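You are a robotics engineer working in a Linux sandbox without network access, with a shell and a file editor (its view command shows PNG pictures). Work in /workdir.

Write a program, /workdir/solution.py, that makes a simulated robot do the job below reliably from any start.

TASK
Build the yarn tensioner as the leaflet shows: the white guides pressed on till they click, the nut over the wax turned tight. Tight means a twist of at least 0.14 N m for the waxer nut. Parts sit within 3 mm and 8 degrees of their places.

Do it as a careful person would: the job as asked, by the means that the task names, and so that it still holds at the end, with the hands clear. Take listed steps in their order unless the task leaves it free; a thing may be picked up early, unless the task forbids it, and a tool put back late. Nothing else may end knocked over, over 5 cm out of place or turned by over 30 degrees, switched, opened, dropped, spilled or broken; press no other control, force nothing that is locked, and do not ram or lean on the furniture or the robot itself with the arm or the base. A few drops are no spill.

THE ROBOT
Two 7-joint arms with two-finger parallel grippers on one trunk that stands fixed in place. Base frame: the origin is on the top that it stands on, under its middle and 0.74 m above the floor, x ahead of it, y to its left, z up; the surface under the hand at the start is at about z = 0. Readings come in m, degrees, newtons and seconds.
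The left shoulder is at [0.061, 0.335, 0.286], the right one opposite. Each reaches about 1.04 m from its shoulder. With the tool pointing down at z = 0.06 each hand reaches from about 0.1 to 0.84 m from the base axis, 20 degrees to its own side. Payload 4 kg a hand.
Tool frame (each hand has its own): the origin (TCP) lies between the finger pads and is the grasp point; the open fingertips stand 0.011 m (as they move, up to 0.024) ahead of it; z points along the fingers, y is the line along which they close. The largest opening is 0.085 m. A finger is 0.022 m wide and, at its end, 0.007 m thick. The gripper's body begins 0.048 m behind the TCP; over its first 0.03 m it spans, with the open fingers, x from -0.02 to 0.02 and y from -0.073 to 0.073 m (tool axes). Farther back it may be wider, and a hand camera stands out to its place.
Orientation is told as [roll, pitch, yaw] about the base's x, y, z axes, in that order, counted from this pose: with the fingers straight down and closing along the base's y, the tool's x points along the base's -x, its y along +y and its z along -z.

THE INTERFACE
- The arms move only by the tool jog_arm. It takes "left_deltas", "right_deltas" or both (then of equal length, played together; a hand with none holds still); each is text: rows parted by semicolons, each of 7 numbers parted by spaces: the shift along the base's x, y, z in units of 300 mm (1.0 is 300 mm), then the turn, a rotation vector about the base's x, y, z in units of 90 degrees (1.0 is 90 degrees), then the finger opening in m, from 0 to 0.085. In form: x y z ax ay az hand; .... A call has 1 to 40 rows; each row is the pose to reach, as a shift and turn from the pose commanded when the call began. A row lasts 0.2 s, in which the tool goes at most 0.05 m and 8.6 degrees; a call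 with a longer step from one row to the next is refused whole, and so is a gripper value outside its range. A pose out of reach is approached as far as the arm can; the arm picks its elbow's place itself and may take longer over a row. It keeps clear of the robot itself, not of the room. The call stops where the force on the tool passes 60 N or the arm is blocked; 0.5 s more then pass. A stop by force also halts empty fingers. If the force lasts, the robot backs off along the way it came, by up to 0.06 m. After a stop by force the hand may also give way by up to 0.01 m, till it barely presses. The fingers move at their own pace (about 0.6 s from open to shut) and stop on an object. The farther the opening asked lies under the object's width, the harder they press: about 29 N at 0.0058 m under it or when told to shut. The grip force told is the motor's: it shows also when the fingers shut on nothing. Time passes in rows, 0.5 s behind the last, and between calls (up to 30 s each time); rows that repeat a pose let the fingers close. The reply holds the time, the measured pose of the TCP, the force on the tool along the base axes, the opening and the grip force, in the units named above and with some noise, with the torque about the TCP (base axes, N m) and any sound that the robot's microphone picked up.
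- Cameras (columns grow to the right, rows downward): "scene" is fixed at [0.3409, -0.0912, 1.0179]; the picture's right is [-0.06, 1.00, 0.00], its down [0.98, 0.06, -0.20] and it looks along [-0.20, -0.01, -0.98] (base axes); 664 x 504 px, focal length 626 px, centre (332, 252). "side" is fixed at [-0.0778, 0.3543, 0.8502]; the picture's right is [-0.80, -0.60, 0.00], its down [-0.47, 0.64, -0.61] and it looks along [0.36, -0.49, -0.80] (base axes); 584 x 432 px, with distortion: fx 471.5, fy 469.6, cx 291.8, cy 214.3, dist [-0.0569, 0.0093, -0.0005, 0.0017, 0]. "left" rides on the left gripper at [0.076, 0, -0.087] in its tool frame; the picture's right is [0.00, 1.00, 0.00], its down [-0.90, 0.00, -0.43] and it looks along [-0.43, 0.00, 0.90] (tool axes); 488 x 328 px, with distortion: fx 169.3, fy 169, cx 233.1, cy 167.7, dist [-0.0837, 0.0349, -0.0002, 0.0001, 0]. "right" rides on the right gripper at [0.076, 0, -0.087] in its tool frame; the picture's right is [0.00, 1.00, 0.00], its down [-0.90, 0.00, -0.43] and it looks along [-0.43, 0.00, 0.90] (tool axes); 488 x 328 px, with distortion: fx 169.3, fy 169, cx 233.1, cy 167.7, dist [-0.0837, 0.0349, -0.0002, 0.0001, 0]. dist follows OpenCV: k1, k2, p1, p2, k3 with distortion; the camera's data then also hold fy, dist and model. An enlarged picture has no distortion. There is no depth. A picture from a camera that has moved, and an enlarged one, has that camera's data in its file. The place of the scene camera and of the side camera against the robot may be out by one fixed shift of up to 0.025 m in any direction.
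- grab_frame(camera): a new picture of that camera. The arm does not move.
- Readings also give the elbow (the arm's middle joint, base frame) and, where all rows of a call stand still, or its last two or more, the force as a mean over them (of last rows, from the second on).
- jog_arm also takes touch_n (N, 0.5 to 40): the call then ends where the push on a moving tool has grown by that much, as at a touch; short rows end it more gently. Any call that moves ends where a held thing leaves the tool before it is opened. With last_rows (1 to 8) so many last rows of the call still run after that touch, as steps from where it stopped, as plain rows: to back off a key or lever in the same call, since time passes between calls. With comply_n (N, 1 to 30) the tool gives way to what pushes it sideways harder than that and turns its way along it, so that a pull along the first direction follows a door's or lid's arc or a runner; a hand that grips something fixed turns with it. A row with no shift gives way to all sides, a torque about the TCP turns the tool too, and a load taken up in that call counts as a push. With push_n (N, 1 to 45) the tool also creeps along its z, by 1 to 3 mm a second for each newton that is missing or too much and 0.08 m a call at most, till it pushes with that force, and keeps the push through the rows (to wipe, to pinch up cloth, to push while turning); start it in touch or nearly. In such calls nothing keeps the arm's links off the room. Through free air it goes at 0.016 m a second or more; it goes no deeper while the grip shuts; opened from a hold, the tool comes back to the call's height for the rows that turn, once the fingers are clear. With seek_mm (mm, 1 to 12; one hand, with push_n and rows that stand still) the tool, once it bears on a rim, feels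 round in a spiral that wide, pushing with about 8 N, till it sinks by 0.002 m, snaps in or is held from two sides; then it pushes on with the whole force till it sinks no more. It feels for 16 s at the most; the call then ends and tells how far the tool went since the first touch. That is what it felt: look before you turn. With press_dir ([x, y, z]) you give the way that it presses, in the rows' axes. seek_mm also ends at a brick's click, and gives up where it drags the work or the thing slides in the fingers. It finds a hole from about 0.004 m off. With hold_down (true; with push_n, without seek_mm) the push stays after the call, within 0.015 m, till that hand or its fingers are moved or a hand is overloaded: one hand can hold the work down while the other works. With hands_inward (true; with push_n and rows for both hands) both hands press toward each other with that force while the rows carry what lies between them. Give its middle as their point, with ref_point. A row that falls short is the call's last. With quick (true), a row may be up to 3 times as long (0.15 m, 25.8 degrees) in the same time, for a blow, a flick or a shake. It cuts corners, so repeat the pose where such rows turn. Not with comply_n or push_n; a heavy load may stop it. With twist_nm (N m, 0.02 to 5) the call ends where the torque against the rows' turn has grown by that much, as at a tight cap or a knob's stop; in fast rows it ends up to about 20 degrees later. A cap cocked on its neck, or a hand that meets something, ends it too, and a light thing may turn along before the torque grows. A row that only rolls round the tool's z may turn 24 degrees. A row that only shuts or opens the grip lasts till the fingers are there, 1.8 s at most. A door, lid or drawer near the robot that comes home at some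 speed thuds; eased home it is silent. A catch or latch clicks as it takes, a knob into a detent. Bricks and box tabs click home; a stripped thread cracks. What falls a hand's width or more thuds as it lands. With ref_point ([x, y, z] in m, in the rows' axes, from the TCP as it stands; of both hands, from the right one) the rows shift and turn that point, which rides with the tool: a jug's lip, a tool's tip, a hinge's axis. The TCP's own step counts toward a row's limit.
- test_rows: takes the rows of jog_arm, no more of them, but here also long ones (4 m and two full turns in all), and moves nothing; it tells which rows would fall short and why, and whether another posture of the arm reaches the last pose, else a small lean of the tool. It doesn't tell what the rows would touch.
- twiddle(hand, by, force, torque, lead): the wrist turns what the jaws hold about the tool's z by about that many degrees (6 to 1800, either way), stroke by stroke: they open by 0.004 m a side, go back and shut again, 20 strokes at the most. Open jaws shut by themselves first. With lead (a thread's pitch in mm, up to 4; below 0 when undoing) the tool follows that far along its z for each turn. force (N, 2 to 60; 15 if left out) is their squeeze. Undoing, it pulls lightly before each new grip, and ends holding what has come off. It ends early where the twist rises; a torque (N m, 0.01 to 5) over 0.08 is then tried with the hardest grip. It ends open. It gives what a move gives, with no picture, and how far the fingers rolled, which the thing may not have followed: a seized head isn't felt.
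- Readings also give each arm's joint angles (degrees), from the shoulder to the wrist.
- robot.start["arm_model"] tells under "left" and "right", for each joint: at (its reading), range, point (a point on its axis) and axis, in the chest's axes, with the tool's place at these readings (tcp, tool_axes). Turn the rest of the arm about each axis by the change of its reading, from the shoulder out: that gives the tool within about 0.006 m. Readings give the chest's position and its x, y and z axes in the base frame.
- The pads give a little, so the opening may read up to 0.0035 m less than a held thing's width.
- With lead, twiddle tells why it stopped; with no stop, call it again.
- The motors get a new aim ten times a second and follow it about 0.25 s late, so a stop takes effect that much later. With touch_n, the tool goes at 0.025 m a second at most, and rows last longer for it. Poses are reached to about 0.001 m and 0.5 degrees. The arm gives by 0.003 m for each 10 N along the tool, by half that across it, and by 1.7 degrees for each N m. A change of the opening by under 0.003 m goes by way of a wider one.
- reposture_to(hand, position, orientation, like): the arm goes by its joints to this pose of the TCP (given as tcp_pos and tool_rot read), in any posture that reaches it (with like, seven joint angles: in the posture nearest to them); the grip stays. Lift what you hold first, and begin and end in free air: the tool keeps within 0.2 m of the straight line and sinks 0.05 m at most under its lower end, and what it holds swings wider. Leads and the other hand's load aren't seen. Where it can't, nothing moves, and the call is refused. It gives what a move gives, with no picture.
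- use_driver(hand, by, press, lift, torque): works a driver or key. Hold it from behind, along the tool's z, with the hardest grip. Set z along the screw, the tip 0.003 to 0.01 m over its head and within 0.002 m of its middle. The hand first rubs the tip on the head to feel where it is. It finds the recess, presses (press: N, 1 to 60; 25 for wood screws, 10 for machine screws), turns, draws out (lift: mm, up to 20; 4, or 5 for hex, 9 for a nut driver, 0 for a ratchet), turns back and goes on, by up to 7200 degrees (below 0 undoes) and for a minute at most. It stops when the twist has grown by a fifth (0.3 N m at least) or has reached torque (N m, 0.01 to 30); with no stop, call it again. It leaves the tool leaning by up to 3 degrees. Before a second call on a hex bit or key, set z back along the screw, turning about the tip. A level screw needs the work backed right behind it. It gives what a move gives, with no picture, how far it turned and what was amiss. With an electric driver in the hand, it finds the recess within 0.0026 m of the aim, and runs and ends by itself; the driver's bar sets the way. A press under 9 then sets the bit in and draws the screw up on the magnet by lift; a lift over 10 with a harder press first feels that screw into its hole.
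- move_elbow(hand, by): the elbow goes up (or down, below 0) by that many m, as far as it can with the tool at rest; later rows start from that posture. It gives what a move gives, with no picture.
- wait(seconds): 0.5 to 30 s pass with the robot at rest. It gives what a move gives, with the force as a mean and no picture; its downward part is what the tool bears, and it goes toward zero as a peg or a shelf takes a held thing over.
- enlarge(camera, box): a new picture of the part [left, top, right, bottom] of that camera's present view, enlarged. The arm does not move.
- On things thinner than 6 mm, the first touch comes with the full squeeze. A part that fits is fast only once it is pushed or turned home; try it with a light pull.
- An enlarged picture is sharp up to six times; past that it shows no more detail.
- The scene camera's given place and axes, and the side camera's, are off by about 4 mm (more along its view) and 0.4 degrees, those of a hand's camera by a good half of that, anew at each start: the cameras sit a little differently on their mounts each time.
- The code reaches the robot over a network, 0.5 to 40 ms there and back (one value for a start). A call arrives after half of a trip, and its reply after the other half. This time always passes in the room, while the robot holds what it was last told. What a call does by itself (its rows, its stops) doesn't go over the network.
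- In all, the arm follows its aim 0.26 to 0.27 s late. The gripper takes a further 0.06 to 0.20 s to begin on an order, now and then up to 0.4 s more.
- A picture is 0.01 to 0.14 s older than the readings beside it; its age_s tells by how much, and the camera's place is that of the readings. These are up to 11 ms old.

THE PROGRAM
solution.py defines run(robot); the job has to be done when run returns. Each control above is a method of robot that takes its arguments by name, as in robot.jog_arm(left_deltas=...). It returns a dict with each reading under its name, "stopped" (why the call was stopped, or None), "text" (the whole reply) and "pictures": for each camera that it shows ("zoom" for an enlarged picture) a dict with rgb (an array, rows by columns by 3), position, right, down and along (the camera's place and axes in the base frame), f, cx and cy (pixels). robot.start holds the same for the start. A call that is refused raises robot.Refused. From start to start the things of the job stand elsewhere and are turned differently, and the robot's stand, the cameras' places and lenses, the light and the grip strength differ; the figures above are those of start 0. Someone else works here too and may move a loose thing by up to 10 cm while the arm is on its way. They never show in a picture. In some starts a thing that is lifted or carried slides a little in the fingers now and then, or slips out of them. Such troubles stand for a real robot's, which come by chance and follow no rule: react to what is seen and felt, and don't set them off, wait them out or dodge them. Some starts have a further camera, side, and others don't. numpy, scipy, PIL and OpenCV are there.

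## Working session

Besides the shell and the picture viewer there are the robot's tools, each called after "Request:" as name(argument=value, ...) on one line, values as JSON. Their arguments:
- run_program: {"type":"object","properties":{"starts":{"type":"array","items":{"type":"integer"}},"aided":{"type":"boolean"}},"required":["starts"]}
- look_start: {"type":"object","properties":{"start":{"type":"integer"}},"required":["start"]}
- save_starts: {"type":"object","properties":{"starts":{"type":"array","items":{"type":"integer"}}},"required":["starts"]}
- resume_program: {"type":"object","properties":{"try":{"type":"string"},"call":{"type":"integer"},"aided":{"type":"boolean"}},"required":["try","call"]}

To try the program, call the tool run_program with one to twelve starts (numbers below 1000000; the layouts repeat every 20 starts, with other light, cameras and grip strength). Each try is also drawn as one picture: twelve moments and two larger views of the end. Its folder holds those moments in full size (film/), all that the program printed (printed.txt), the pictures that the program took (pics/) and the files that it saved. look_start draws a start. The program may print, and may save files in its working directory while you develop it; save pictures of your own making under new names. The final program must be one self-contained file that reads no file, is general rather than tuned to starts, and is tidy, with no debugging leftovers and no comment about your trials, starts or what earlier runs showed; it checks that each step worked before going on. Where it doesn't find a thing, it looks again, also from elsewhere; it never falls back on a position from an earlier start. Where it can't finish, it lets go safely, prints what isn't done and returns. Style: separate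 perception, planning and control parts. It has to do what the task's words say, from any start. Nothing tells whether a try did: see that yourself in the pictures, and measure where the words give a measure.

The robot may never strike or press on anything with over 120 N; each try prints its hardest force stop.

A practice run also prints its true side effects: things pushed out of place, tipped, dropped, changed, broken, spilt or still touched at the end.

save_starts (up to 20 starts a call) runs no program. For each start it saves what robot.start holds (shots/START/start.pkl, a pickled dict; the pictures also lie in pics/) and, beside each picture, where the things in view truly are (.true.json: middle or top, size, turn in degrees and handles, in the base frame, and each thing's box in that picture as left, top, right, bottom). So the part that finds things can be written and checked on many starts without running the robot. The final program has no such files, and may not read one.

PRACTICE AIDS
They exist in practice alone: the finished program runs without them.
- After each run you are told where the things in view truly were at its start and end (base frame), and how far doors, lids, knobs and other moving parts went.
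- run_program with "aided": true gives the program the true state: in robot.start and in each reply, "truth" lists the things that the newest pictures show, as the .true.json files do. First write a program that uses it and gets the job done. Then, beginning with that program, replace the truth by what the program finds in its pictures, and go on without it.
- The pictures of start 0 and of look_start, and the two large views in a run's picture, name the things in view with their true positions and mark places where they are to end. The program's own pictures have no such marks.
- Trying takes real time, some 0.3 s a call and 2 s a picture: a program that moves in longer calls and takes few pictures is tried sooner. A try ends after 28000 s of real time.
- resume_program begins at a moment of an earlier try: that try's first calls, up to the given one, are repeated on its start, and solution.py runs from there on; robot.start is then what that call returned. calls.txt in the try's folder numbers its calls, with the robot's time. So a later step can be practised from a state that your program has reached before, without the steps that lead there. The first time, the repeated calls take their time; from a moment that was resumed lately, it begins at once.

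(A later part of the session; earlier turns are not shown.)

View /tmp/m0.png

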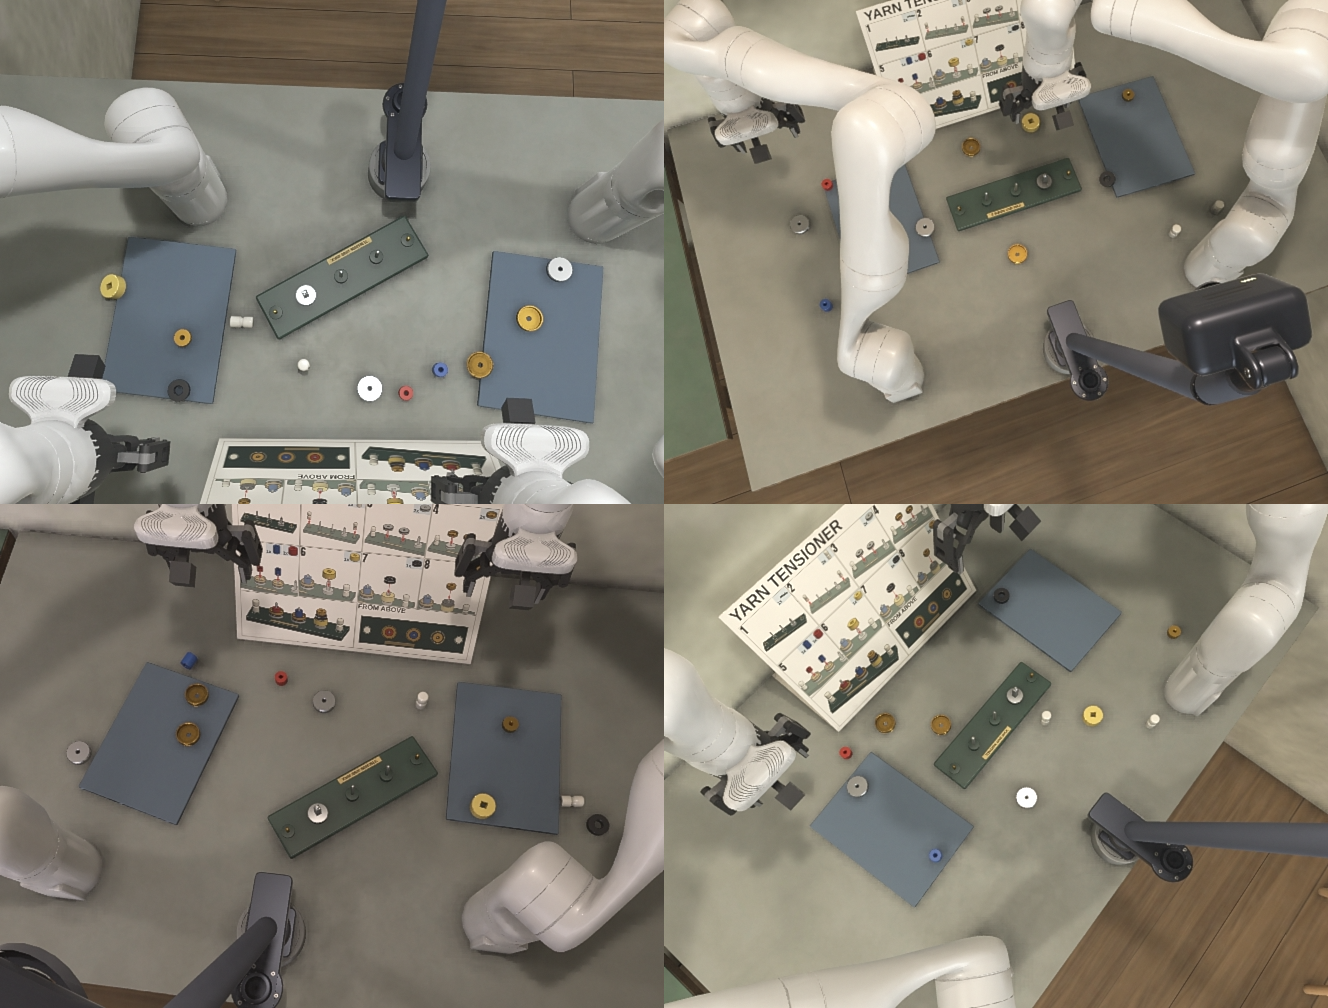

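View /tmp/m1.png

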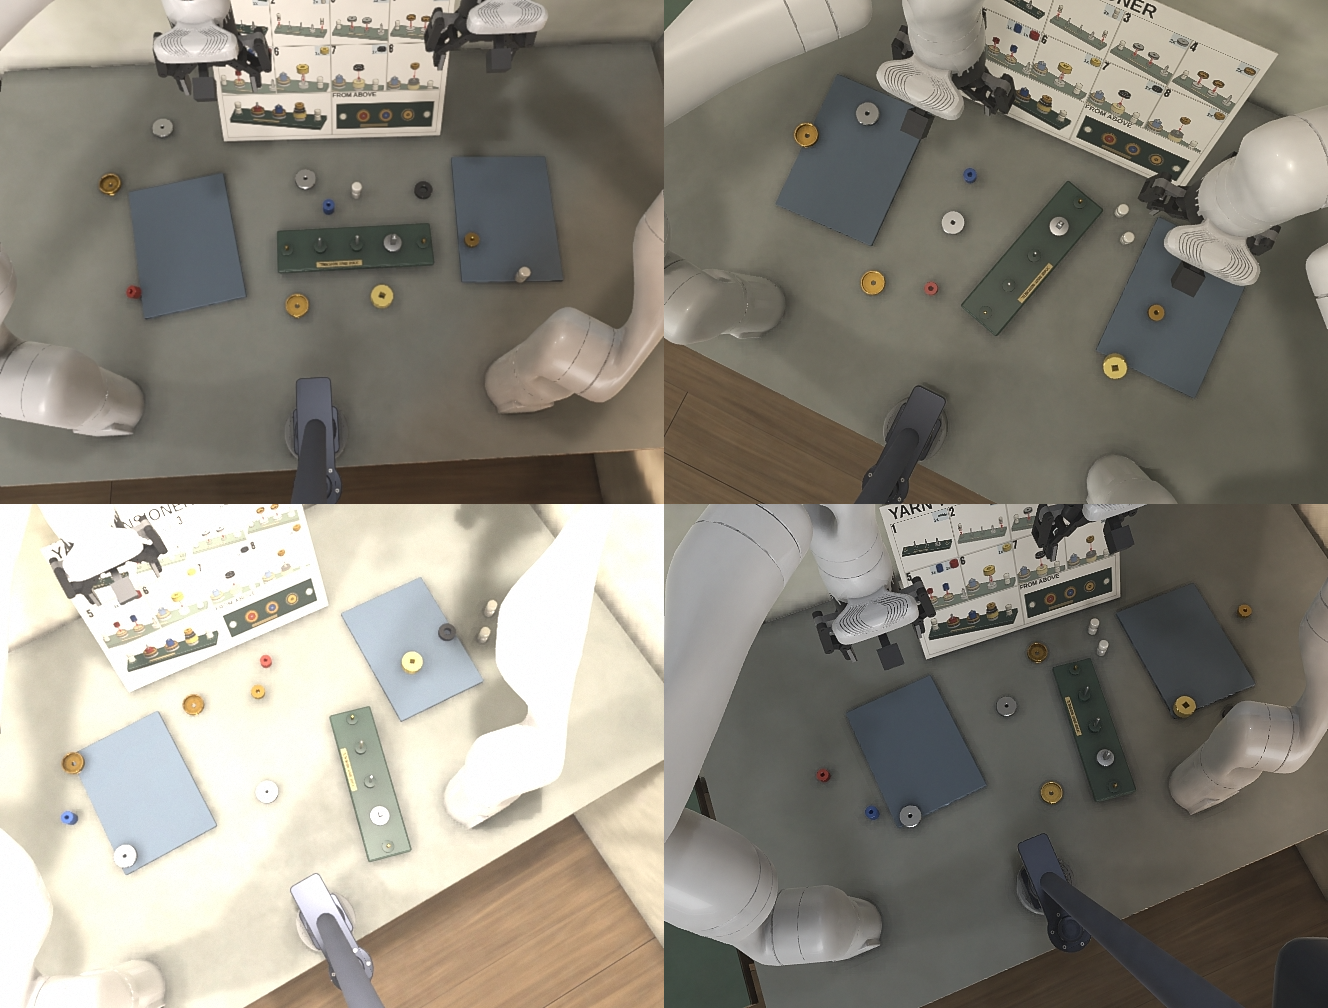

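View /tmp/m2.png

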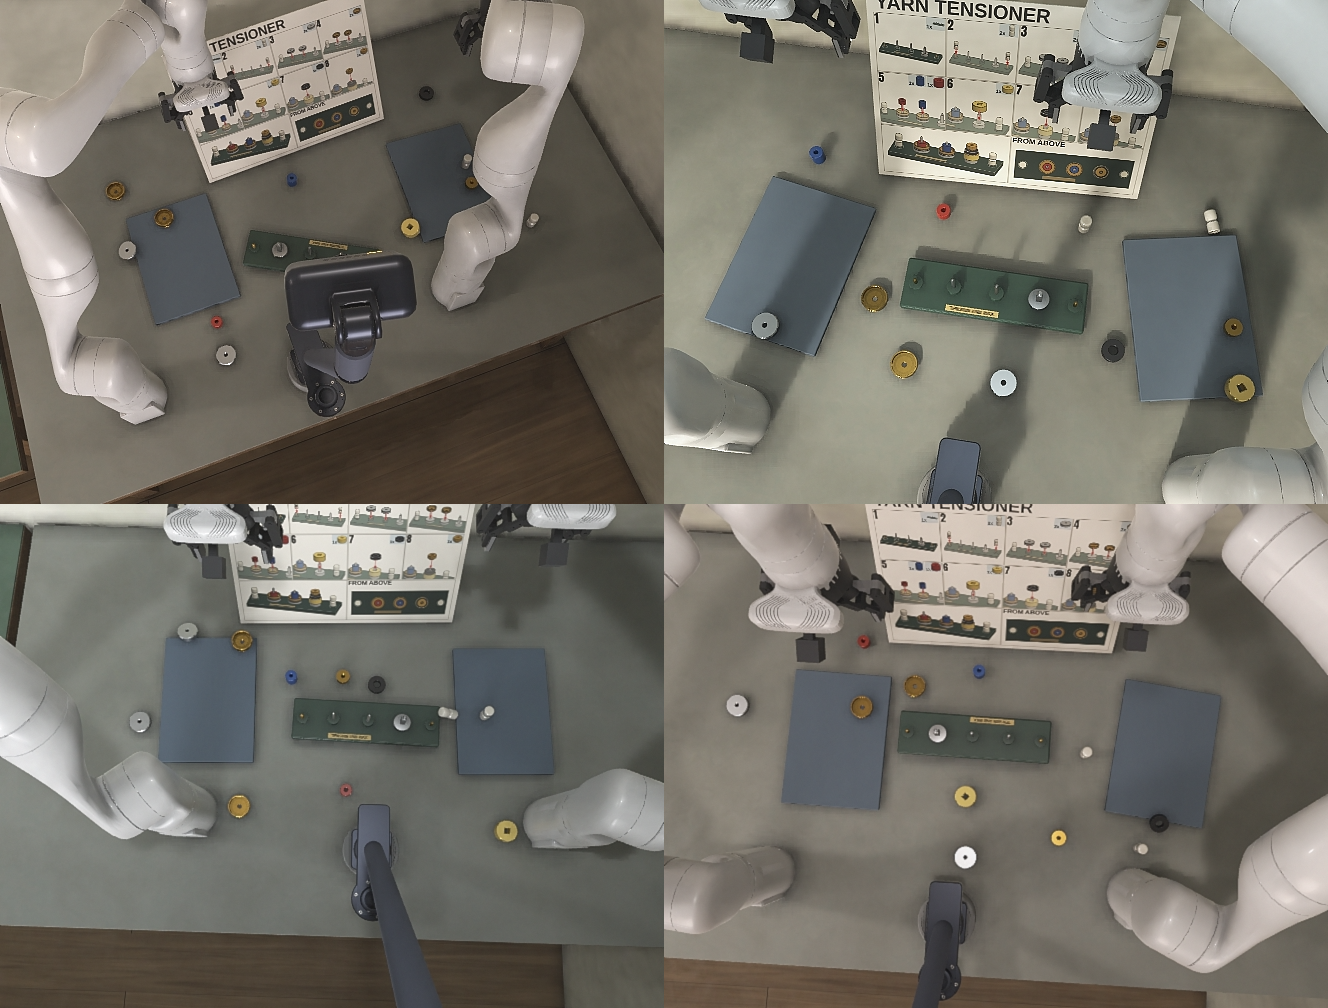

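```bash
cd /workdir; cat > /tmp/tr.py <<'E'
import json,pickle,glob
for i in range(20):
    th={}
    for c in ['scene','side','left','right']:
        for t in json.load(open(f'shots/{i}/pics/000_{c}.true.json'))['things']:
            th[(t['name'],tuple(t['centre']))]=t
    s=pickle.load(open(f'shots/{i}/start.pkl','rb'))
    print('---',i,len(th),'scene',s['pictures']['scene']['position'],'side',s['pictures']['side']['position'], s['left_tcp_pos'],s['right_tcp_pos'],s['chest position'])
    print('; '.join(f"{k[0].split()[0][:5]}{k[0].split()[-1][:5]} {t['centre']} y{t['yaw']:.0f}" +(f" T{t['tilt']}" if t['tilt'] else '') for k,t in sorted(th.items())))
E
python3 /tmp/tr.py
```

```text
--- 0 15 scene [ 0.3409 -0.0912  1.0179] side [-0.0778  0.3543  0.8502] [0.451, 0.0889, 0.2894] [0.4293, -0.3336, 0.2872] [-0.0, -0.0, 0.2858]
blueweigh [0.323, 0.074, 0.012] y22; brasscup [0.236, 0.215, 0.014] y-90; brasscup [0.312, 0.137, 0.013] y154 T24; discboard [0.26, 0.237, 0.005] y-96; porceguide [0.262, -0.242, 0.009] y-179 T90; porceguide [0.325, -0.139, 0.018] y103; redweigh [0.361, 0.022, 0.008] y3; steeldisc [0.154, 0.264, 0.014] y-67; steeldisc [0.356, -0.035, 0.005] y-17; tensibed [0.181, -0.085, 0.032] y-58; tensileafl [0.531, -0.051, 0.133] y-88; waxcover [0.373, -0.332, 0.014] y30; waxroll [0.216, -0.454, 0.016] y-65 T24; waxernut [0.292, -0.332, 0.017] y41; waxerboard [0.261, -0.36, 0.005] y-94
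--- 1 15 scene [-0.1541  0.2109  1.3904] side [-0.2094  1.0484  0.8157] [0.4806, 0.4026, 0.2899] [0.3715, -0.06, 0.306] [-0.0001, 0.0001, 0.2857]
blueweigh [0.242, 0.43, 0.012] y-30; brasscup [0.218, 0.028, 0.005] y-76; brasscup [0.48, 0.041, 0.005] y-176; discboard [0.379, 0.277, 0.005] y-89; porceguide [0.154, -0.296, 0.018] y-120; porceguide [0.173, -0.401, 0.018] y147; redweigh [0.493, 0.358, 0.017] y132; steeldisc [0.334, 0.191, 0.014] y155; steeldisc [0.431, 0.438, 0.005] y-65; tensibed [0.345, -0.01, 0.032] y-90; tensileafl [0.645, -0.023, 0.133] y-90; waxcover [0.31, -0.209, 0.012] y27 T25; waxroll [0.491, -0.101, 0.009] y-176; waxernut [0.478, -0.325, 0.017] y43; waxerboard [0.389, -0.308, 0.005] y-92
--- 2 15 scene [-0.0808 -0.1048  1.0374] side [0.3212 0.7232 0.6455] [0.4415, 0.1277, 0.2857] [0.4703, -0.2728, 0.2655] [-0.0, -0.0, 0.2858]
blueweigh [0.444, 0.219, 0.01] y-112 T90; brasscup [0.304, 0.191, 0.014] y-149; brasscup [0.378, 0.191, 0.014] y-12; discboard [0.292, 0.238, 0.005] y-104; porceguide [0.264, -0.451, 0.009] y7 T90; porceguide [0.411, -0.195, 0.018] y-130; redweigh [0.43, 0.052, 0.008] y18; steeldisc [0.252, 0.371, 0.005] y112; steeldisc [0.396, -0.028, 0.005] y50; tensibed [0.231, -0.098, 0.032] y127; tensileafl [0.596, -0.067, 0.133] y-90; waxcover [0.231, -0.493, 0.005] y136; waxroll [0.235, -0.306, 0.018] y166; waxernut [0.384, -0.346, 0.017] y98; waxerboard [0.334, -0.343, 0.005] y-91
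--- 3 15 scene [0.1075 0.2359 0.9583] side [-0.3254  0.9064  1.3002] [0.4565, 0.295, 0.2502] [0.4398, -0.135, 0.334] [-0.0, -0.0001, 0.286]
blueweigh [0.239, 0.239, 0.021] y106; brasscup [0.402, 0.039, 0.005] y8; brasscup [0.49, 0.107, 0.005] y56; discboard [0.341, 0.25, 0.005] y-87; porceguide [0.079, -0.226, 0.018] y91; porceguide [0.247, -0.099, 0.018] y177; redweigh [0.506, 0.201, 0.008] y95; steeldisc [0.179, 0.049, 0.005] y-4; steeldisc [0.44, 0.235, 0.014] y99; tensibed [0.321, -0.028, 0.032] y-89; tensileafl [0.642, -0.033, 0.133] y-91; waxcover [0.489, -0.261, 0.014] y-134; waxroll [0.178, -0.164, 0.009] y-55; waxernut [0.156, -0.423, 0.008] y21; waxerboard [0.394, -0.307, 0.005] y-91
--- 4 15 scene [-0.0556 -0.0184  1.0233] side [0.28   0.8029 0.6344] [0.4481, 0.1044, 0.3255] [0.4818, -0.2517, 0.3095] [0.0, 0.0001, 0.2859]
blueweigh [0.397, -0.039, 0.012] y118; brasscup [0.214, 0.025, 0.005] y140; brasscup [0.469, 0.37, 0.005] y146; discboard [0.343, 0.223, 0.005] y-80; porceguide [0.243, -0.37, 0.027] y110; porceguide [0.426, -0.093, 0.018] y-31; redweigh [0.253, 0.31, 0.012] y89 T28; steeldisc [0.46, 0.001, 0.005] y98; steeldisc [0.587, 0.276, 0.005] y-114; tensibed [0.315, -0.082, 0.032] y-90; tensileafl [0.643, -0.056, 0.133] y-91; waxcover [0.425, -0.219, 0.005] y147; waxroll [0.222, -0.124, 0.009] y155; waxernut [0.315, -0.292, 0.017] y-154; waxerboard [0.362, -0.363, 0.005] y-93
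--- 5 15 scene [ 0.21   -0.0401  1.1387] side [-0.0898  1.0894  0.8379] [0.4423, 0.1262, 0.3343] [0.4157, -0.1967, 0.3471] [0.0001, -0.0001, 0.2858]
blueweigh [0.412, 0.107, 0.012] y41; brasscup [0.178, 0.173, 0.005] y92; brasscup [0.352, 0.388, 0.014] y69; discboard [0.352, 0.299, 0.005] y-88; porceguide [0.431, -0.177, 0.018] y-8; porceguide [0.469, -0.149, 0.018] y-84; redweigh [0.212, 0.081, 0.008] y-171; steeldisc [0.328, 0.098, 0.005] y4; steeldisc [0.431, 0.311, 0.014] y-106; tensibed [0.333, -0.049, 0.032] y-14; tensileafl [0.635, -0.015, 0.133] y-88; waxcover [0.566, -0.357, 0.005] y-41; waxroll [0.231, -0.248, 0.015] y39 T21; waxernut [0.339, -0.271, 0.017] y50; waxerboard [0.365, -0.3, 0.005] y-90
--- 6 15 scene [ 0.0035 -0.0142  1.0981] side [-0.0925  0.586   1.22  ] [0.5432, 0.0195, 0.3224] [0.4718, -0.5847, 0.2896] [-0.0001, 0.0, 0.2856]
blueweigh [0.38, 0.314, 0.012] y-85; brasscup [0.468, 0.027, 0.005] y45; brasscup [0.47, 0.268, 0.014] y-25; discboard [0.365, 0.18, 0.005] y-90; porceguide [0.316, -0.524, 0.018] y-164; porceguide [0.358, -0.567, 0.018] y89; redweigh [0.478, -0.134, 0.008] y2; steeldisc [0.251, -0.016, 0.005] y144; steeldisc [0.269, 0.254, 0.014] y-153; tensibed [0.176, -0.188, 0.032] y165; tensileafl [0.634, -0.094, 0.133] y-94; waxcover [0.357, -0.467, 0.014] y-90; waxroll [0.334, -0.373, 0.018] y-130; waxernut [0.429, -0.091, 0.008] y-37; waxerboard [0.368, -0.394, 0.005] y-93
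--- 7 15 scene [-0.0333  0.1123  1.0388] side [-0.2117 -0.7009  0.7904] [0.361, 0.1061, 0.3485] [0.4108, -0.2063, 0.3388] [0.0, 0.0, 0.2859]
blueweigh [0.235, 0.238, 0.012] y9; brasscup [0.148, -0.079, 0.005] y-50; brasscup [0.421, -0.169, 0.005] y54; discboard [0.324, 0.125, 0.005] y-86; porceguide [0.377, -0.289, 0.018] y69; porceguide [0.426, -0.293, 0.018] y-2; redweigh [0.337, 0.3, 0.008] y-166; steeldisc [0.203, 0.176, 0.014] y-112; steeldisc [0.338, -0.068, 0.005] y49; tensibed [0.234, -0.203, 0.032] y173; tensileafl [0.578, -0.172, 0.133] y-92; waxcover [0.157, -0.463, 0.005] y91; waxroll [0.204, -0.38, 0.018] y-74; waxernut [0.346, -0.594, 0.008] y116; waxerboard [0.319, -0.445, 0.005] y-89
--- 8 15 scene [-0.2743  0.0624  1.3741] side [0.3814 0.941  0.9188] [0.4581, 0.0402, 0.2587] [0.3902, -0.4908, 0.3198] [-0.0, -0.0, 0.2859]
blueweigh [0.403, -0.095, 0.012] y-178; brasscup [0.41, 0.191, 0.014] y129; brasscup [0.513, 0.274, 0.005] y74; discboard [0.315, 0.18, 0.005] y-90; porceguide [0.133, -0.543, 0.018] y-173; porceguide [0.307, -0.466, 0.027] y0; redweigh [0.153, 0.152, 0.008] y-175; steeldisc [0.082, 0.154, 0.005] y93; steeldisc [0.365, 0.282, 0.011] y-119 T17; tensibed [0.218, -0.075, 0.032] y60; tensileafl [0.568, -0.129, 0.133] y-87; waxcover [0.511, -0.461, 0.005] y-31; waxroll [0.207, -0.294, 0.014] y-150 T16; waxernut [0.257, -0.457, 0.017] y-7; waxerboard [0.29, -0.405, 0.005] y-93
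--- 9 15 scene [ 0.036  -0.0503  1.013 ] side [0.2211 0.6396 0.7237] [0.4842, 0.2468, 0.33] [0.4474, -0.1065, 0.3089] [0.0002, 0.0001, 0.2859]
blueweigh [0.485, 0.311, 0.012] y75; brasscup [0.172, 0.107, 0.005] y164; brasscup [0.264, 0.171, 0.005] y109; discboard [0.302, 0.308, 0.005] y-100; porceguide [0.428, -0.133, 0.018] y-15; porceguide [0.466, -0.332, 0.009] y-75 T90; redweigh [0.42, 0.091, 0.008] y-73; steeldisc [0.166, -0.042, 0.005] y-75; steeldisc [0.196, 0.322, 0.014] y-82; tensibed [0.295, -0.01, 0.032] y-90; tensileafl [0.575, 0.001, 0.133] y-87; waxcover [0.238, -0.197, 0.005] y-131; waxroll [0.208, -0.382, 0.018] y-147; waxernut [0.296, -0.368, 0.017] y3; waxerboard [0.31, -0.308, 0.005] y-79
--- 10 15 scene [-0.0164  0.0695  1.004 ] side [-0.1878 -0.4288  0.7411] [0.4037, 0.2208, 0.3078] [0.4222, -0.1825, 0.3257] [0.0002, -0.0002, 0.2857]
blueweigh [0.324, 0.158, 0.012] y76; brasscup [0.073, 0.243, 0.005] y15; brasscup [0.395, 0.257, 0.014] y-110; discboard [0.278, 0.316, 0.005] y-88; porceguide [0.26, -0.214, 0.027] y-54; porceguide [0.26, -0.143, 0.017] y1 T55; redweigh [0.108, 0.046, 0.008] y-1; steeldisc [0.228, 0.444, 0.005] y86; steeldisc [0.412, 0.366, 0.011] y-66 T18; tensibed [0.239, 0.011, 0.032] y-92; tensileafl [0.54, 0.058, 0.133] y-88; waxcover [0.317, -0.008, 0.005] y-4; waxroll [0.042, -0.249, 0.009] y-98; waxernut [0.329, 0.058, 0.008] y-66; waxerboard [0.273, -0.25, 0.005] y-88
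--- 11 15 scene [ 0.2006 -0.0695  1.0535] side [-0.0561  0.4376  0.8827] [0.4385, 0.1385, 0.3448] [0.4927, -0.2299, 0.2786] [-0.0, 0.0, 0.2857]
blueweigh [0.45, -0.027, 0.012] y-159; brasscup [0.37, 0.185, 0.014] y-48; brasscup [0.417, 0.092, 0.005] y-162; discboard [0.308, 0.228, 0.005] y-91; porceguide [0.143, -0.338, 0.018] y39; porceguide [0.31, -0.232, 0.018] y66; redweigh [0.494, 0.193, 0.008] y131; steeldisc [0.107, -0.024, 0.005] y58; steeldisc [0.36, 0.418, 0.005] y143; tensibed [0.327, -0.027, 0.032] y89; tensileafl [0.596, -0.063, 0.133] y-89; waxcover [0.19, -0.371, 0.012] y171 T27; waxroll [0.217, -0.017, 0.009] y51; waxernut [0.153, -0.19, 0.008] y111; waxerboard [0.32, -0.377, 0.005] y-97
--- 12 15 scene [ 0.1359 -0.1316  1.0574] side [-1.0936  2.2834  0.7936] [0.4321, 0.157, 0.2678] [0.4263, -0.1729, 0.3374] [0.0, -0.0001, 0.2858]
blueweigh [0.326, 0.151, 0.012] y-76; brasscup [0.162, 0.105, 0.005] y-27; brasscup [0.197, 0.378, 0.013] y-173 T25; discboard [0.325, 0.305, 0.005] y-81; porceguide [0.158, -0.254, 0.018] y48; porceguide [0.375, -0.305, 0.027] y-117; redweigh [0.331, 0.097, 0.008] y-168; steeldisc [0.188, 0.294, 0.011] y-174 T17; steeldisc [0.265, 0.113, 0.005] y-150; tensibed [0.227, -0.032, 0.032] y-22; tensileafl [0.59, -0.025, 0.133] y-87; waxcover [0.427, -0.124, 0.005] y165; waxroll [0.293, -0.43, 0.014] y113 T17; waxernut [0.317, -0.196, 0.008] y11; waxerboard [0.325, -0.329, 0.005] y-95
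--- 13 15 scene [ 0.221  -0.1404  1.0411] side [-0.1381  0.5632  1.0931] [0.5419, 0.0408, 0.3224] [0.4264, -0.4595, 0.3256] [0.0002, -0.0, 0.2858]
blueweigh [0.338, -0.171, 0.012] y-143; brasscup [0.122, 0.061, 0.005] y35; brasscup [0.47, -0.055, 0.005] y171; discboard [0.365, 0.08, 0.005] y-90; porceguide [0.409, -0.176, 0.018] y98; porceguide [0.5, -0.362, 0.018] y-80; redweigh [0.492, 0.235, 0.008] y79; steeldisc [0.196, -0.148, 0.005] y63; steeldisc [0.336, -0.02, 0.011] y13 T18; tensibed [0.314, -0.266, 0.032] y-175; tensileafl [0.64, -0.197, 0.133] y-91; waxcover [0.256, -0.391, 0.005] y70; waxroll [0.432, -0.378, 0.009] y35; waxernut [0.491, -0.44, 0.011] y24 T46; waxerboard [0.355, -0.525, 0.005] y-95
--- 14 15 scene [ 0.4082 -0.1786  1.3538] side [0.0833 0.1856 0.863 ] [0.374, 0.0397, 0.3448] [0.4491, -0.4147, 0.3013] [0.0001, 0.0001, 0.2858]
blueweigh [0.443, -0.052, 0.012] y20; brasscup [0.386, -0.116, 0.005] y64; brasscup [0.42, -0.203, 0.005] y122; discboard [0.316, 0.118, 0.005] y-90; porceguide [0.22, -0.232, 0.018] y96; porceguide [0.488, -0.546, 0.018] y155; redweigh [0.422, 0.028, 0.017] y38; steeldisc [0.17, -0.062, 0.005] y-178; steeldisc [0.39, -0.029, 0.005] y-168; tensibed [0.298, -0.17, 0.032] y-91; tensileafl [0.585, -0.16, 0.133] y-90; waxcover [0.184, -0.498, 0.014] y13; waxroll [0.539, -0.448, 0.009] y-69; waxernut [0.18, -0.285, 0.008] y-103; waxerboard [0.298, -0.446, 0.005] y-98
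--- 15 15 scene [ 0.0343 -0.1296  0.9898] side [0.3433 0.8082 0.6734] [0.4036, 0.2206, 0.2874] [0.5116, -0.1835, 0.2427] [-0.0001, 0.0002, 0.2857]
blueweigh [0.274, 0.158, 0.012] y30; brasscup [0.306, 0.271, 0.005] y83; brasscup [0.34, 0.167, 0.005] y127; discboard [0.344, 0.48, 0.005] y-104; porceguide [0.307, -0.254, 0.018] y92; porceguide [0.566, -0.088, 0.018] y164; redweigh [0.467, 0.082, 0.008] y-6; steeldisc [0.175, 0.301, 0.005] y141; steeldisc [0.466, 0.442, 0.013] y173 T27; tensibed [0.209, 0.069, 0.032] y174; tensileafl [0.628, 0.168, 0.133] y-91; waxcover [0.419, -0.252, 0.005] y-58; waxroll [0.433, -0.144, 0.018] y-120; waxernut [0.459, -0.001, 0.011] y-64 T44; waxerboard [0.365, -0.1, 0.005] y-90
--- 16 15 scene [-0.1622  0.2003  0.9975] side [0.2951 0.5648 0.8557] [0.4177, 0.1919, 0.3457] [0.4307, -0.1613, 0.3306] [0.0001, -0.0002, 0.2857]
blueweigh [0.032, 0.192, 0.012] y-110; brasscup [0.223, 0.188, 0.013] y-48 T27; brasscup [0.453, 0.256, 0.005] y44; discboard [0.265, 0.28, 0.005] y-90; porceguide [0.009, -0.216, 0.018] y-101; porceguide [0.288, -0.304, 0.027] y98; redweigh [0.104, 0.053, 0.008] y-76; steeldisc [0.205, 0.081, 0.005] y-148; steeldisc [0.4, 0.342, 0.011] y82 T18; tensibed [0.306, -0.005, 0.032] y-86; tensileafl [0.535, -0.01, 0.133] y-90; waxcover [0.175, -0.231, 0.014] y-22; waxroll [0.203, -0.089, 0.009] y16; waxernut [0.077, -0.246, 0.008] y-46; waxerboard [0.273, -0.29, 0.005] y-95
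--- 17 15 scene [ 0.0417 -0.09    1.0507] side [-0.0814  0.7985  1.1833] [0.5041, 0.3728, 0.2893] [0.4533, -0.0773, 0.3512] [0.0002, -0.0001, 0.2859]
blueweigh [0.315, 0.148, 0.012] y103; brasscup [0.147, 0.43, 0.005] y138; brasscup [0.235, 0.344, 0.014] y5; discboard [0.337, 0.307, 0.005] y-96; porceguide [0.382, -0.123, 0.009] y-6 T90; porceguide [0.44, -0.069, 0.018] y77; redweigh [0.353, 0.353, 0.017] y148; steeldisc [0.274, 0.5, 0.005] y-66; steeldisc [0.488, 0.373, 0.01] y-46 T14; tensibed [0.198, -0.053, 0.032] y-180; tensileafl [0.584, 0.055, 0.133] y-90; waxcover [0.378, -0.306, 0.014] y1; waxroll [0.191, 0.048, 0.009] y-14; waxernut [0.129, -0.162, 0.008] y-160; waxerboard [0.34, -0.229, 0.005] y-94
--- 18 15 scene [-0.0207  0.0149  1.0041] side [0.3878 0.9142 1.0195] [0.4201, 0.1872, 0.2815] [0.4854, -0.2446, 0.2866] [-0.0001, -0.0001, 0.2856]
blueweigh [0.348, 0.188, 0.012] y11; brasscup [0.301, 0.297, 0.014] y36; brasscup [0.541, 0.365, 0.005] y95; discboard [0.339, 0.356, 0.005] y-82; porceguide [0.294, -0.368, 0.009] y2 T90; porceguide [0.542, -0.241, 0.018] y-64; redweigh [0.435, 0.16, 0.008] y-93; steeldisc [0.171, 0.204, 0.005] y-71; steeldisc [0.211, 0.137, 0.005] y-110; tensibed [0.379, -0.03, 0.032] y32; tensileafl [0.635, 0.04, 0.133] y-90; waxcover [0.149, -0.115, 0.005] y58; waxroll [0.133, 0.014, 0.009] y110; waxernut [0.589, -0.253, 0.008] y-31; waxerboard [0.365, -0.25, 0.005] y-90
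--- 19 14 scene [ 0.0331 -0.0681  1.1156] side [0.4722 0.5214 0.9024] [0.5419, -0.0392, 0.2895] [0.4694, -0.524, 0.2788] [0.0002, 0.0, 0.2857]
blueweigh [0.27, 0.063, 0.012] y-78; brasscup [0.386, 0.381, 0.013] y-18 T25; brasscup [0.473, 0.195, 0.014] y24; porceguide [0.254, -0.367, 0.027] y-46; porceguide [0.48, -0.062, 0.018] y-142; redweigh [0.455, 0.035, 0.008] y72; steeldisc [0.323, 0.287, 0.014] y141; steeldisc [0.368, 0.06, 0.005] y46; tensibed [0.175, -0.135, 0.032] y-3; tensileafl [0.635, -0.01, 0.133] y-90; waxcover [0.439, -0.186, 0.005] y-63; waxroll [0.301, -0.224, 0.018] y-64; waxernut [0.42, -0.068, 0.008] y-6; waxerboard [0.352, -0.303, 0.005] y-95
```

```bash
cd /workdir; cat > solution.py <<'E'
import numpy as np, cv2, pickle
def proj(p,X):
    d=np.array(X)-p['position']; z=d@p['along']
    return p['cx']+p['f']*(d@p['right'])/z, p['cy']+p['f']*(d@p['down'])/z
def run(robot):
    r=robot.jog_arm(right_deltas=";".join(f"0 {-0.15*i} 0 0 0 0 0.085" for i in range(1,8)), left_deltas=";".join(f"0 {0.1*i} 0 0 0 0 0.085" for i in range(1,8)))
    print(r['text']); print(r.keys(), r['pictures'].keys())
    print(r.get('truth'))
    r=robot.grab_frame(camera='scene'); print(r['text'])
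    for box in [[200,0,520,210],[205,0,365,110],[355,0,515,110],[205,70,365,200],[355,70,515,200],[230,240,430,350]]:
        r=robot.enlarge(camera='scene',box=box); print(r['text']); print({k:(v if k!='rgb' else v.shape) for k,v in r['pictures']['zoom'].items()})
E
```

```text
(no output)
```

Request:
run_program(starts=[9], aided=true)

```text
start 9: the program ran to its end; ended at 2 s after 8 calls; force stops 0; side effects: none; picture: runs/002_start9/film.png
truly, at the start (base frame, m): tensioner bed middle [0.295, -0.01, 0.032], turned -90.0 degrees; steel tension disc middle [0.166, -0.042, 0.005], turned -75.0 degrees; brass tension cup middle [0.264, 0.171, 0.005], turned 109.0 degrees; red tension weight middle [0.42, 0.091, 0.008], turned -73.0 degrees; steel tension disc middle [0.196, 0.322, 0.014], turned -82.0 degrees; brass tension cup middle [0.172, 0.107, 0.005], turned 164.0 degrees; blue tension weight middle [0.485, 0.311, 0.012], turned 75.0 degrees; wax roll middle [0.208, -0.382, 0.018], turned -147.0 degrees; wax cover middle [0.238, -0.197, 0.005], turned -131.0 degrees; porcelain yarn guide middle [0.428, -0.133, 0.018], turned -15.0 degrees; porcelain yarn guide middle [0.466, -0.332, 0.009], turned -75.0 degrees; waxer nut middle [0.296, -0.368, 0.017], turned 3.0 degrees; tensioner leaflet middle [0.575, 0.001, 0.133], turned -87.0 degrees; disc board middle [0.302, 0.308, 0.005], turned -100.0 degrees; waxer parts board middle [0.31, -0.308, 0.005], turned -79.0 degrees
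truly, at the end (base frame, m): tensioner bed middle [0.295, -0.01, 0.032], turned -90.0 degrees; steel tension disc middle [0.166, -0.042, 0.005], turned -75.0 degrees; brass tension cup middle [0.264, 0.171, 0.005], turned 109.0 degrees; red tension weight middle [0.42, 0.091, 0.008], turned -73.0 degrees; steel tension disc middle [0.196, 0.322, 0.014], turned -82.0 degrees; brass tension cup middle [0.172, 0.107, 0.005], turned 164.0 degrees; blue tension weight middle [0.485, 0.311, 0.012], turned 75.0 degrees; wax roll middle [0.208, -0.382, 0.018], turned -147.0 degrees; wax cover middle [0.238, -0.197, 0.005], turned -131.0 degrees; porcelain yarn guide middle [0.428, -0.133, 0.018], turned -15.0 degrees; porcelain yarn guide middle [0.466, -0.332, 0.009], turned -75.0 degrees; waxer nut middle [0.296, -0.368, 0.017], turned 3.0 degrees; waxer parts board middle [0.31, -0.308, 0.005], turned -79.0 degrees; disc board middle [0.302, 0.308, 0.005], turned -100.0 degrees
18, 0.018, 0.036], 'yaw': -15.0, 'tilt': 0, 'foot_top_z': [0.0, 0.036]}, {'name': 'porcelain yarn guide', 'centre': [0.466, -0.332, 0.009], 'size': [0.018, 0.018, 0.036], 'yaw': -75.0, 'tilt': 90, 'foot_top_z': [-0.004, 0.022]}, {'name': 'waxer nut', 'centre': [0.296, -0.368, 0.017], 'size': [0.027, 0.027, 0.015], 'yaw': 3.0, 'tilt': 0, 'foot_top_z': [0.009, 0.024]}, {'name': 'waxer parts board', 'centre': [0.31, -0.308, 0.005], 'size': [0.18, 0.25, 0.009], 'yaw': -79.0, 'tilt': 0, 'foot_top_z': [0.0, 0.009]}, {'name': 'disc board', 'centre': [0.302, 0.308, 0.005], 'size': [0.18, 0.25, 0.009], 'yaw': -100.0, 'tilt': 0, 'foot_top_z': [0.0, 0.009]}]
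taken
2.08 times; it has an f, cx and cy of its own
{'position': array([ 0.036 , -0.0503,  1.013 ]), 'right': array([ 0.1541, -0.9881,  0.    ]), 'down': array([-0.9376, -0.1462, -0.3153]), 'along': array([ 0.3116,  0.0486, -0.949 ]), 'f': 1396.5, 'cx': 273.9, 'cy': 522.9, 'age_s': 0.049, 'rgb': (504, 664, 3)}
4.15 times; it has an f, cx and cy of its own
{'position': array([ 0.036 , -0.0503,  1.013 ]), 'right': array([ 0.1541, -0.9881,  0.    ]), 'down': array([-0.9376, -0.1462, -0.3153]), 'along': array([ 0.3116,  0.0486, -0.949 ]), 'f': 2792.9, 'cx': 527.0, 'cy': 1045.8, 'age_s': 0.035, 'rgb': (504, 664, 3)}
4.15 times; it has an f, cx and cy of its own
{'position': array([ 0.036 , -0.0503,  1.013 ]), 'right': array([ 0.1541, -0.9881,  0.    ]), 'down': array([-0.9376, -0.1462, -0.3153]), 'along': array([ 0.3116,  0.0486, -0.949 ]), 'f': 2792.9, 'cx': -95.5, 'cy': 1045.8, 'age_s': 0.022, 'rgb': (504, 664, 3)}
3.88 times; it has an f, cx and cy of its own
{'position': array([ 0.036 , -0.0503,  1.013 ]), 'right': array([ 0.1541, -0.9881,  0.    ]), 'down': array([-0.9376, -0.1462, -0.3153]), 'along': array([ 0.3116,  0.0486, -0.949 ]), 'f': 2609.1, 'cx': 514.2, 'cy': 705.6, 'age_s': 0.042, 'rgb': (504, 664, 3)}
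3.88 times; it has an f, cx and cy of its own
{'position': array([ 0.036 , -0.0503,  1.013 ]), 'right': array([ 0.1541, -0.9881,  0.    ]), 'down': array([-0.9376, -0.1462, -0.3153]), 'along': array([ 0.3116,  0.0486, -0.949 ]), 'f': 2609.1, 'cx': -67.3, 'cy': 705.6, 'age_s': 0.028, 'rgb': (504, 664, 3)}
3.32 times; it has an f, cx and cy of its own
{'position': array([ 0.036 , -0.0503,  1.013 ]), 'right': array([ 0.1541, -0.9881,  0.    ]), 'down': array([-0.9376, -0.1462, -0.3153]), 'along': array([ 0.3116,  0.0486, -0.949 ]), 'f': 2234.3, 'cx': 338.6, 'cy': 109.2, 'age_s': 0.025, 'rgb': (504, 664, 3)}
```

```bash
cd /workdir; ls -R runs/002_start9; head -c 3000 runs/002_start9/printed.txt; cat runs/002_start9/calls.txt | cut -c1-200; cd runs/002_start9/pics; python3 -c "
import cv2,glob,numpy as np
f=sorted(glob.glob('*zoom*.png')); print(f)
i=[cv2.imread(x) for x in f]
cv2.imwrite('/tmp/a.png',np.vstack([np.hstack(i[1:3]),np.hstack(i[3:5])]))
"
```

```text
runs/002_start9:
calls.txt
film
film.png
pics
printed.txt
solution.py

runs/002_start9/film:
00_0s.png
01_0s.png
02_0s.png
03_2s.png
04_2s.png
05_2s.png
06_2s.png
07_2s.png
08_2s.png
09_2s.png
10_2s.png
11_2s.png

runs/002_start9/pics:
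000_left.json
000_left.png
000_right.json
000_right.png
000_scene.json
000_scene.png
000_side.json
000_side.png
002_scene.json
002_scene.png
003_zoom.json
003_zoom.png
004_zoom.json
004_zoom.png
005_zoom.json
005_zoom.png
006_zoom.json
006_zoom.png
007_zoom.json
007_zoom.png
008_zoom.json
008_zoom.png
time_s: 2.3
left_tcp_pos: [0.4856, 0.4569, 0.3308]
left_tool_rot: [-0.1, 0.0, 0.0]
left_ft_force: [0.5, 0.0, -0.3]
left_moment: [-0.04, -0.02, -0.02]
left_gripper_width: 0.0853
left_grip_force: 0.0
left_joint angles: [-52.0, 28.2, -58.1, 78.4, 23.7, 86.1, 175.5]
left_elbow: [0.1738, 0.4863, 0.659]
right_tcp_pos: [0.4483, -0.4208, 0.3085]
right_tool_rot: [0.1, 0.0, 0.0]
right_ft_force: [0.4, -0.3, 0.6]
right_moment: [-0.01, -0.01, 0.04]
right_gripper_width: 0.0851
right_grip_force: 0.1
right_joint angles: [-53.1, 21.1, -55.8, 90.1, 17.6, 78.2, 175.5]
right_elbow: [0.1398, -0.453, 0.6843]
left joints allow a turn about the tool's z of: [30.0, -360.0]
right joints allow a turn about the tool's z of: [360.0, -40.0]
chest position: [0.0002, 0.0001, 0.2859]
chest axes: [[1.0, 0.0, 0.0], [0.0, 1.0, 0.0], [0.0, 0.0, 1.0]]
dict_keys(['stopped', 'text', 'time_s', 'left_tcp_pos', 'left_tool_rot', 'left_ft_force', 'left_moment', 'left_gripper_width', 'left_grip_force', 'left_joint angles', 'left_elbow', 'right_tcp_pos', 'right_tool_rot', 'right_ft_force', 'right_moment', 'right_gripper_width', 'right_grip_force', 'right_joint angles', 'right_elbow', "left joints allow a turn about the tool's z of", "right joints allow a turn about the tool's z of", 'chest position', 'chest axes', 'truth', 'pictures']) dict_keys([])
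[{'name': 'tensioner bed', 'centre': [0.295, -0.01, 0.032], 'size': [0.28, 0.08, 0.064], 'yaw': -90.0, 'tilt': 0, 'foot_top_z': [0.0, 0.064]}, {'name': 'steel tension disc', 'centre': [0.166, -0.042, 0.005], 'size': [0.04, 0.04, 0.01], 'yaw': -75.0, 'tilt': 0, 'foot_top_z': [0.0, 0.01]}, {'name': 'brass tension cup', 'centre': [0.264, 0.171, 0.005], 'size': [0.04, 0.04, 0.01], 'yaw': 109.0, 'tilt': 0, 'foot_top_z': [0.0, 0.01]}, {'name': 'red tension weight', 'centre': [0.42, 0.091, 0.008], 'size': [0.022, 0.021, 0.015], 'yaw': -73.0, 'tilt': 0, 'foot_top_z': [0.0, 0.015]}, {'name': 'steel tension disc', 'centre': [0.196, 0.322, 0.014], 'size': [0.04, 0.04, 0.01], 'yaw': -82.0, 'tilt': 0, 'foot_top_z': [0.009, 0.019]}, {'name': 'brass tension cup', 'centre': [0.172, 0.107, 0.005], 'size': [0.04, 0.04, 0.01], 'yaw': 164.0, 'tilt': 0, 'foot_top_z': [0.0, 0.01]}, {'name': 'blue tension weight', 'centre': [0.485, 0.311, 0.012], 'size': [0.022, 0.021, 0.023], 'yaw': 75.0, 'tilt': 0, 'foot_top_z': [0.0, 0.023]}, {'name': 'wax roll', 'centre': [0.208, -0.382, 0.018], 'size': [0.038, 0.038, 0.018], 'yaw': -147.0, 'tilt': 0, 'foot_top_z': [0.009, 0.027]}, {'name': 'wax cover', 'centre': [0.238, -0.197, 0.005], 'size': [0.034, 0.034, 0.01], 'yaw': -131.0, 'tilt': 0, 'foot_top_z': [0.0, 0.01]}, {'name': 'porcelain yarn guide', 'centre': [0.428, -0.133, 0.018], 'size': [0.018, 0.018, 0.036], 'yaw': -15.0, 'tilt': 0, 'foot_top_z': [0.0, 0.036]}, {'name': 'porcelain yarn guide', 'centre': [0.466, -0.332, 0.009], 'size': [0.018, 0.018, 0.036], 'yaw': -75.0, 'tilt': 90, 'foot_top_z': [-0.004, 0.022]}, {'name': 'waxer nut', 'centre': [0.296, -0.368, 0.017], 'size'1 2.3 s jog_arm
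2 2.3 s grab_frame
3 2.4 s enlarge
4 2.4 s enlarge
5 2.4 s enlarge
6 2.4 s enlarge
7 2.4 s enlarge
8 2.5 s enlarge
['003_zoom.png', '004_zoom.png', '005_zoom.png', '006_zoom.png', '007_zoom.png', '008_zoom.png']
```

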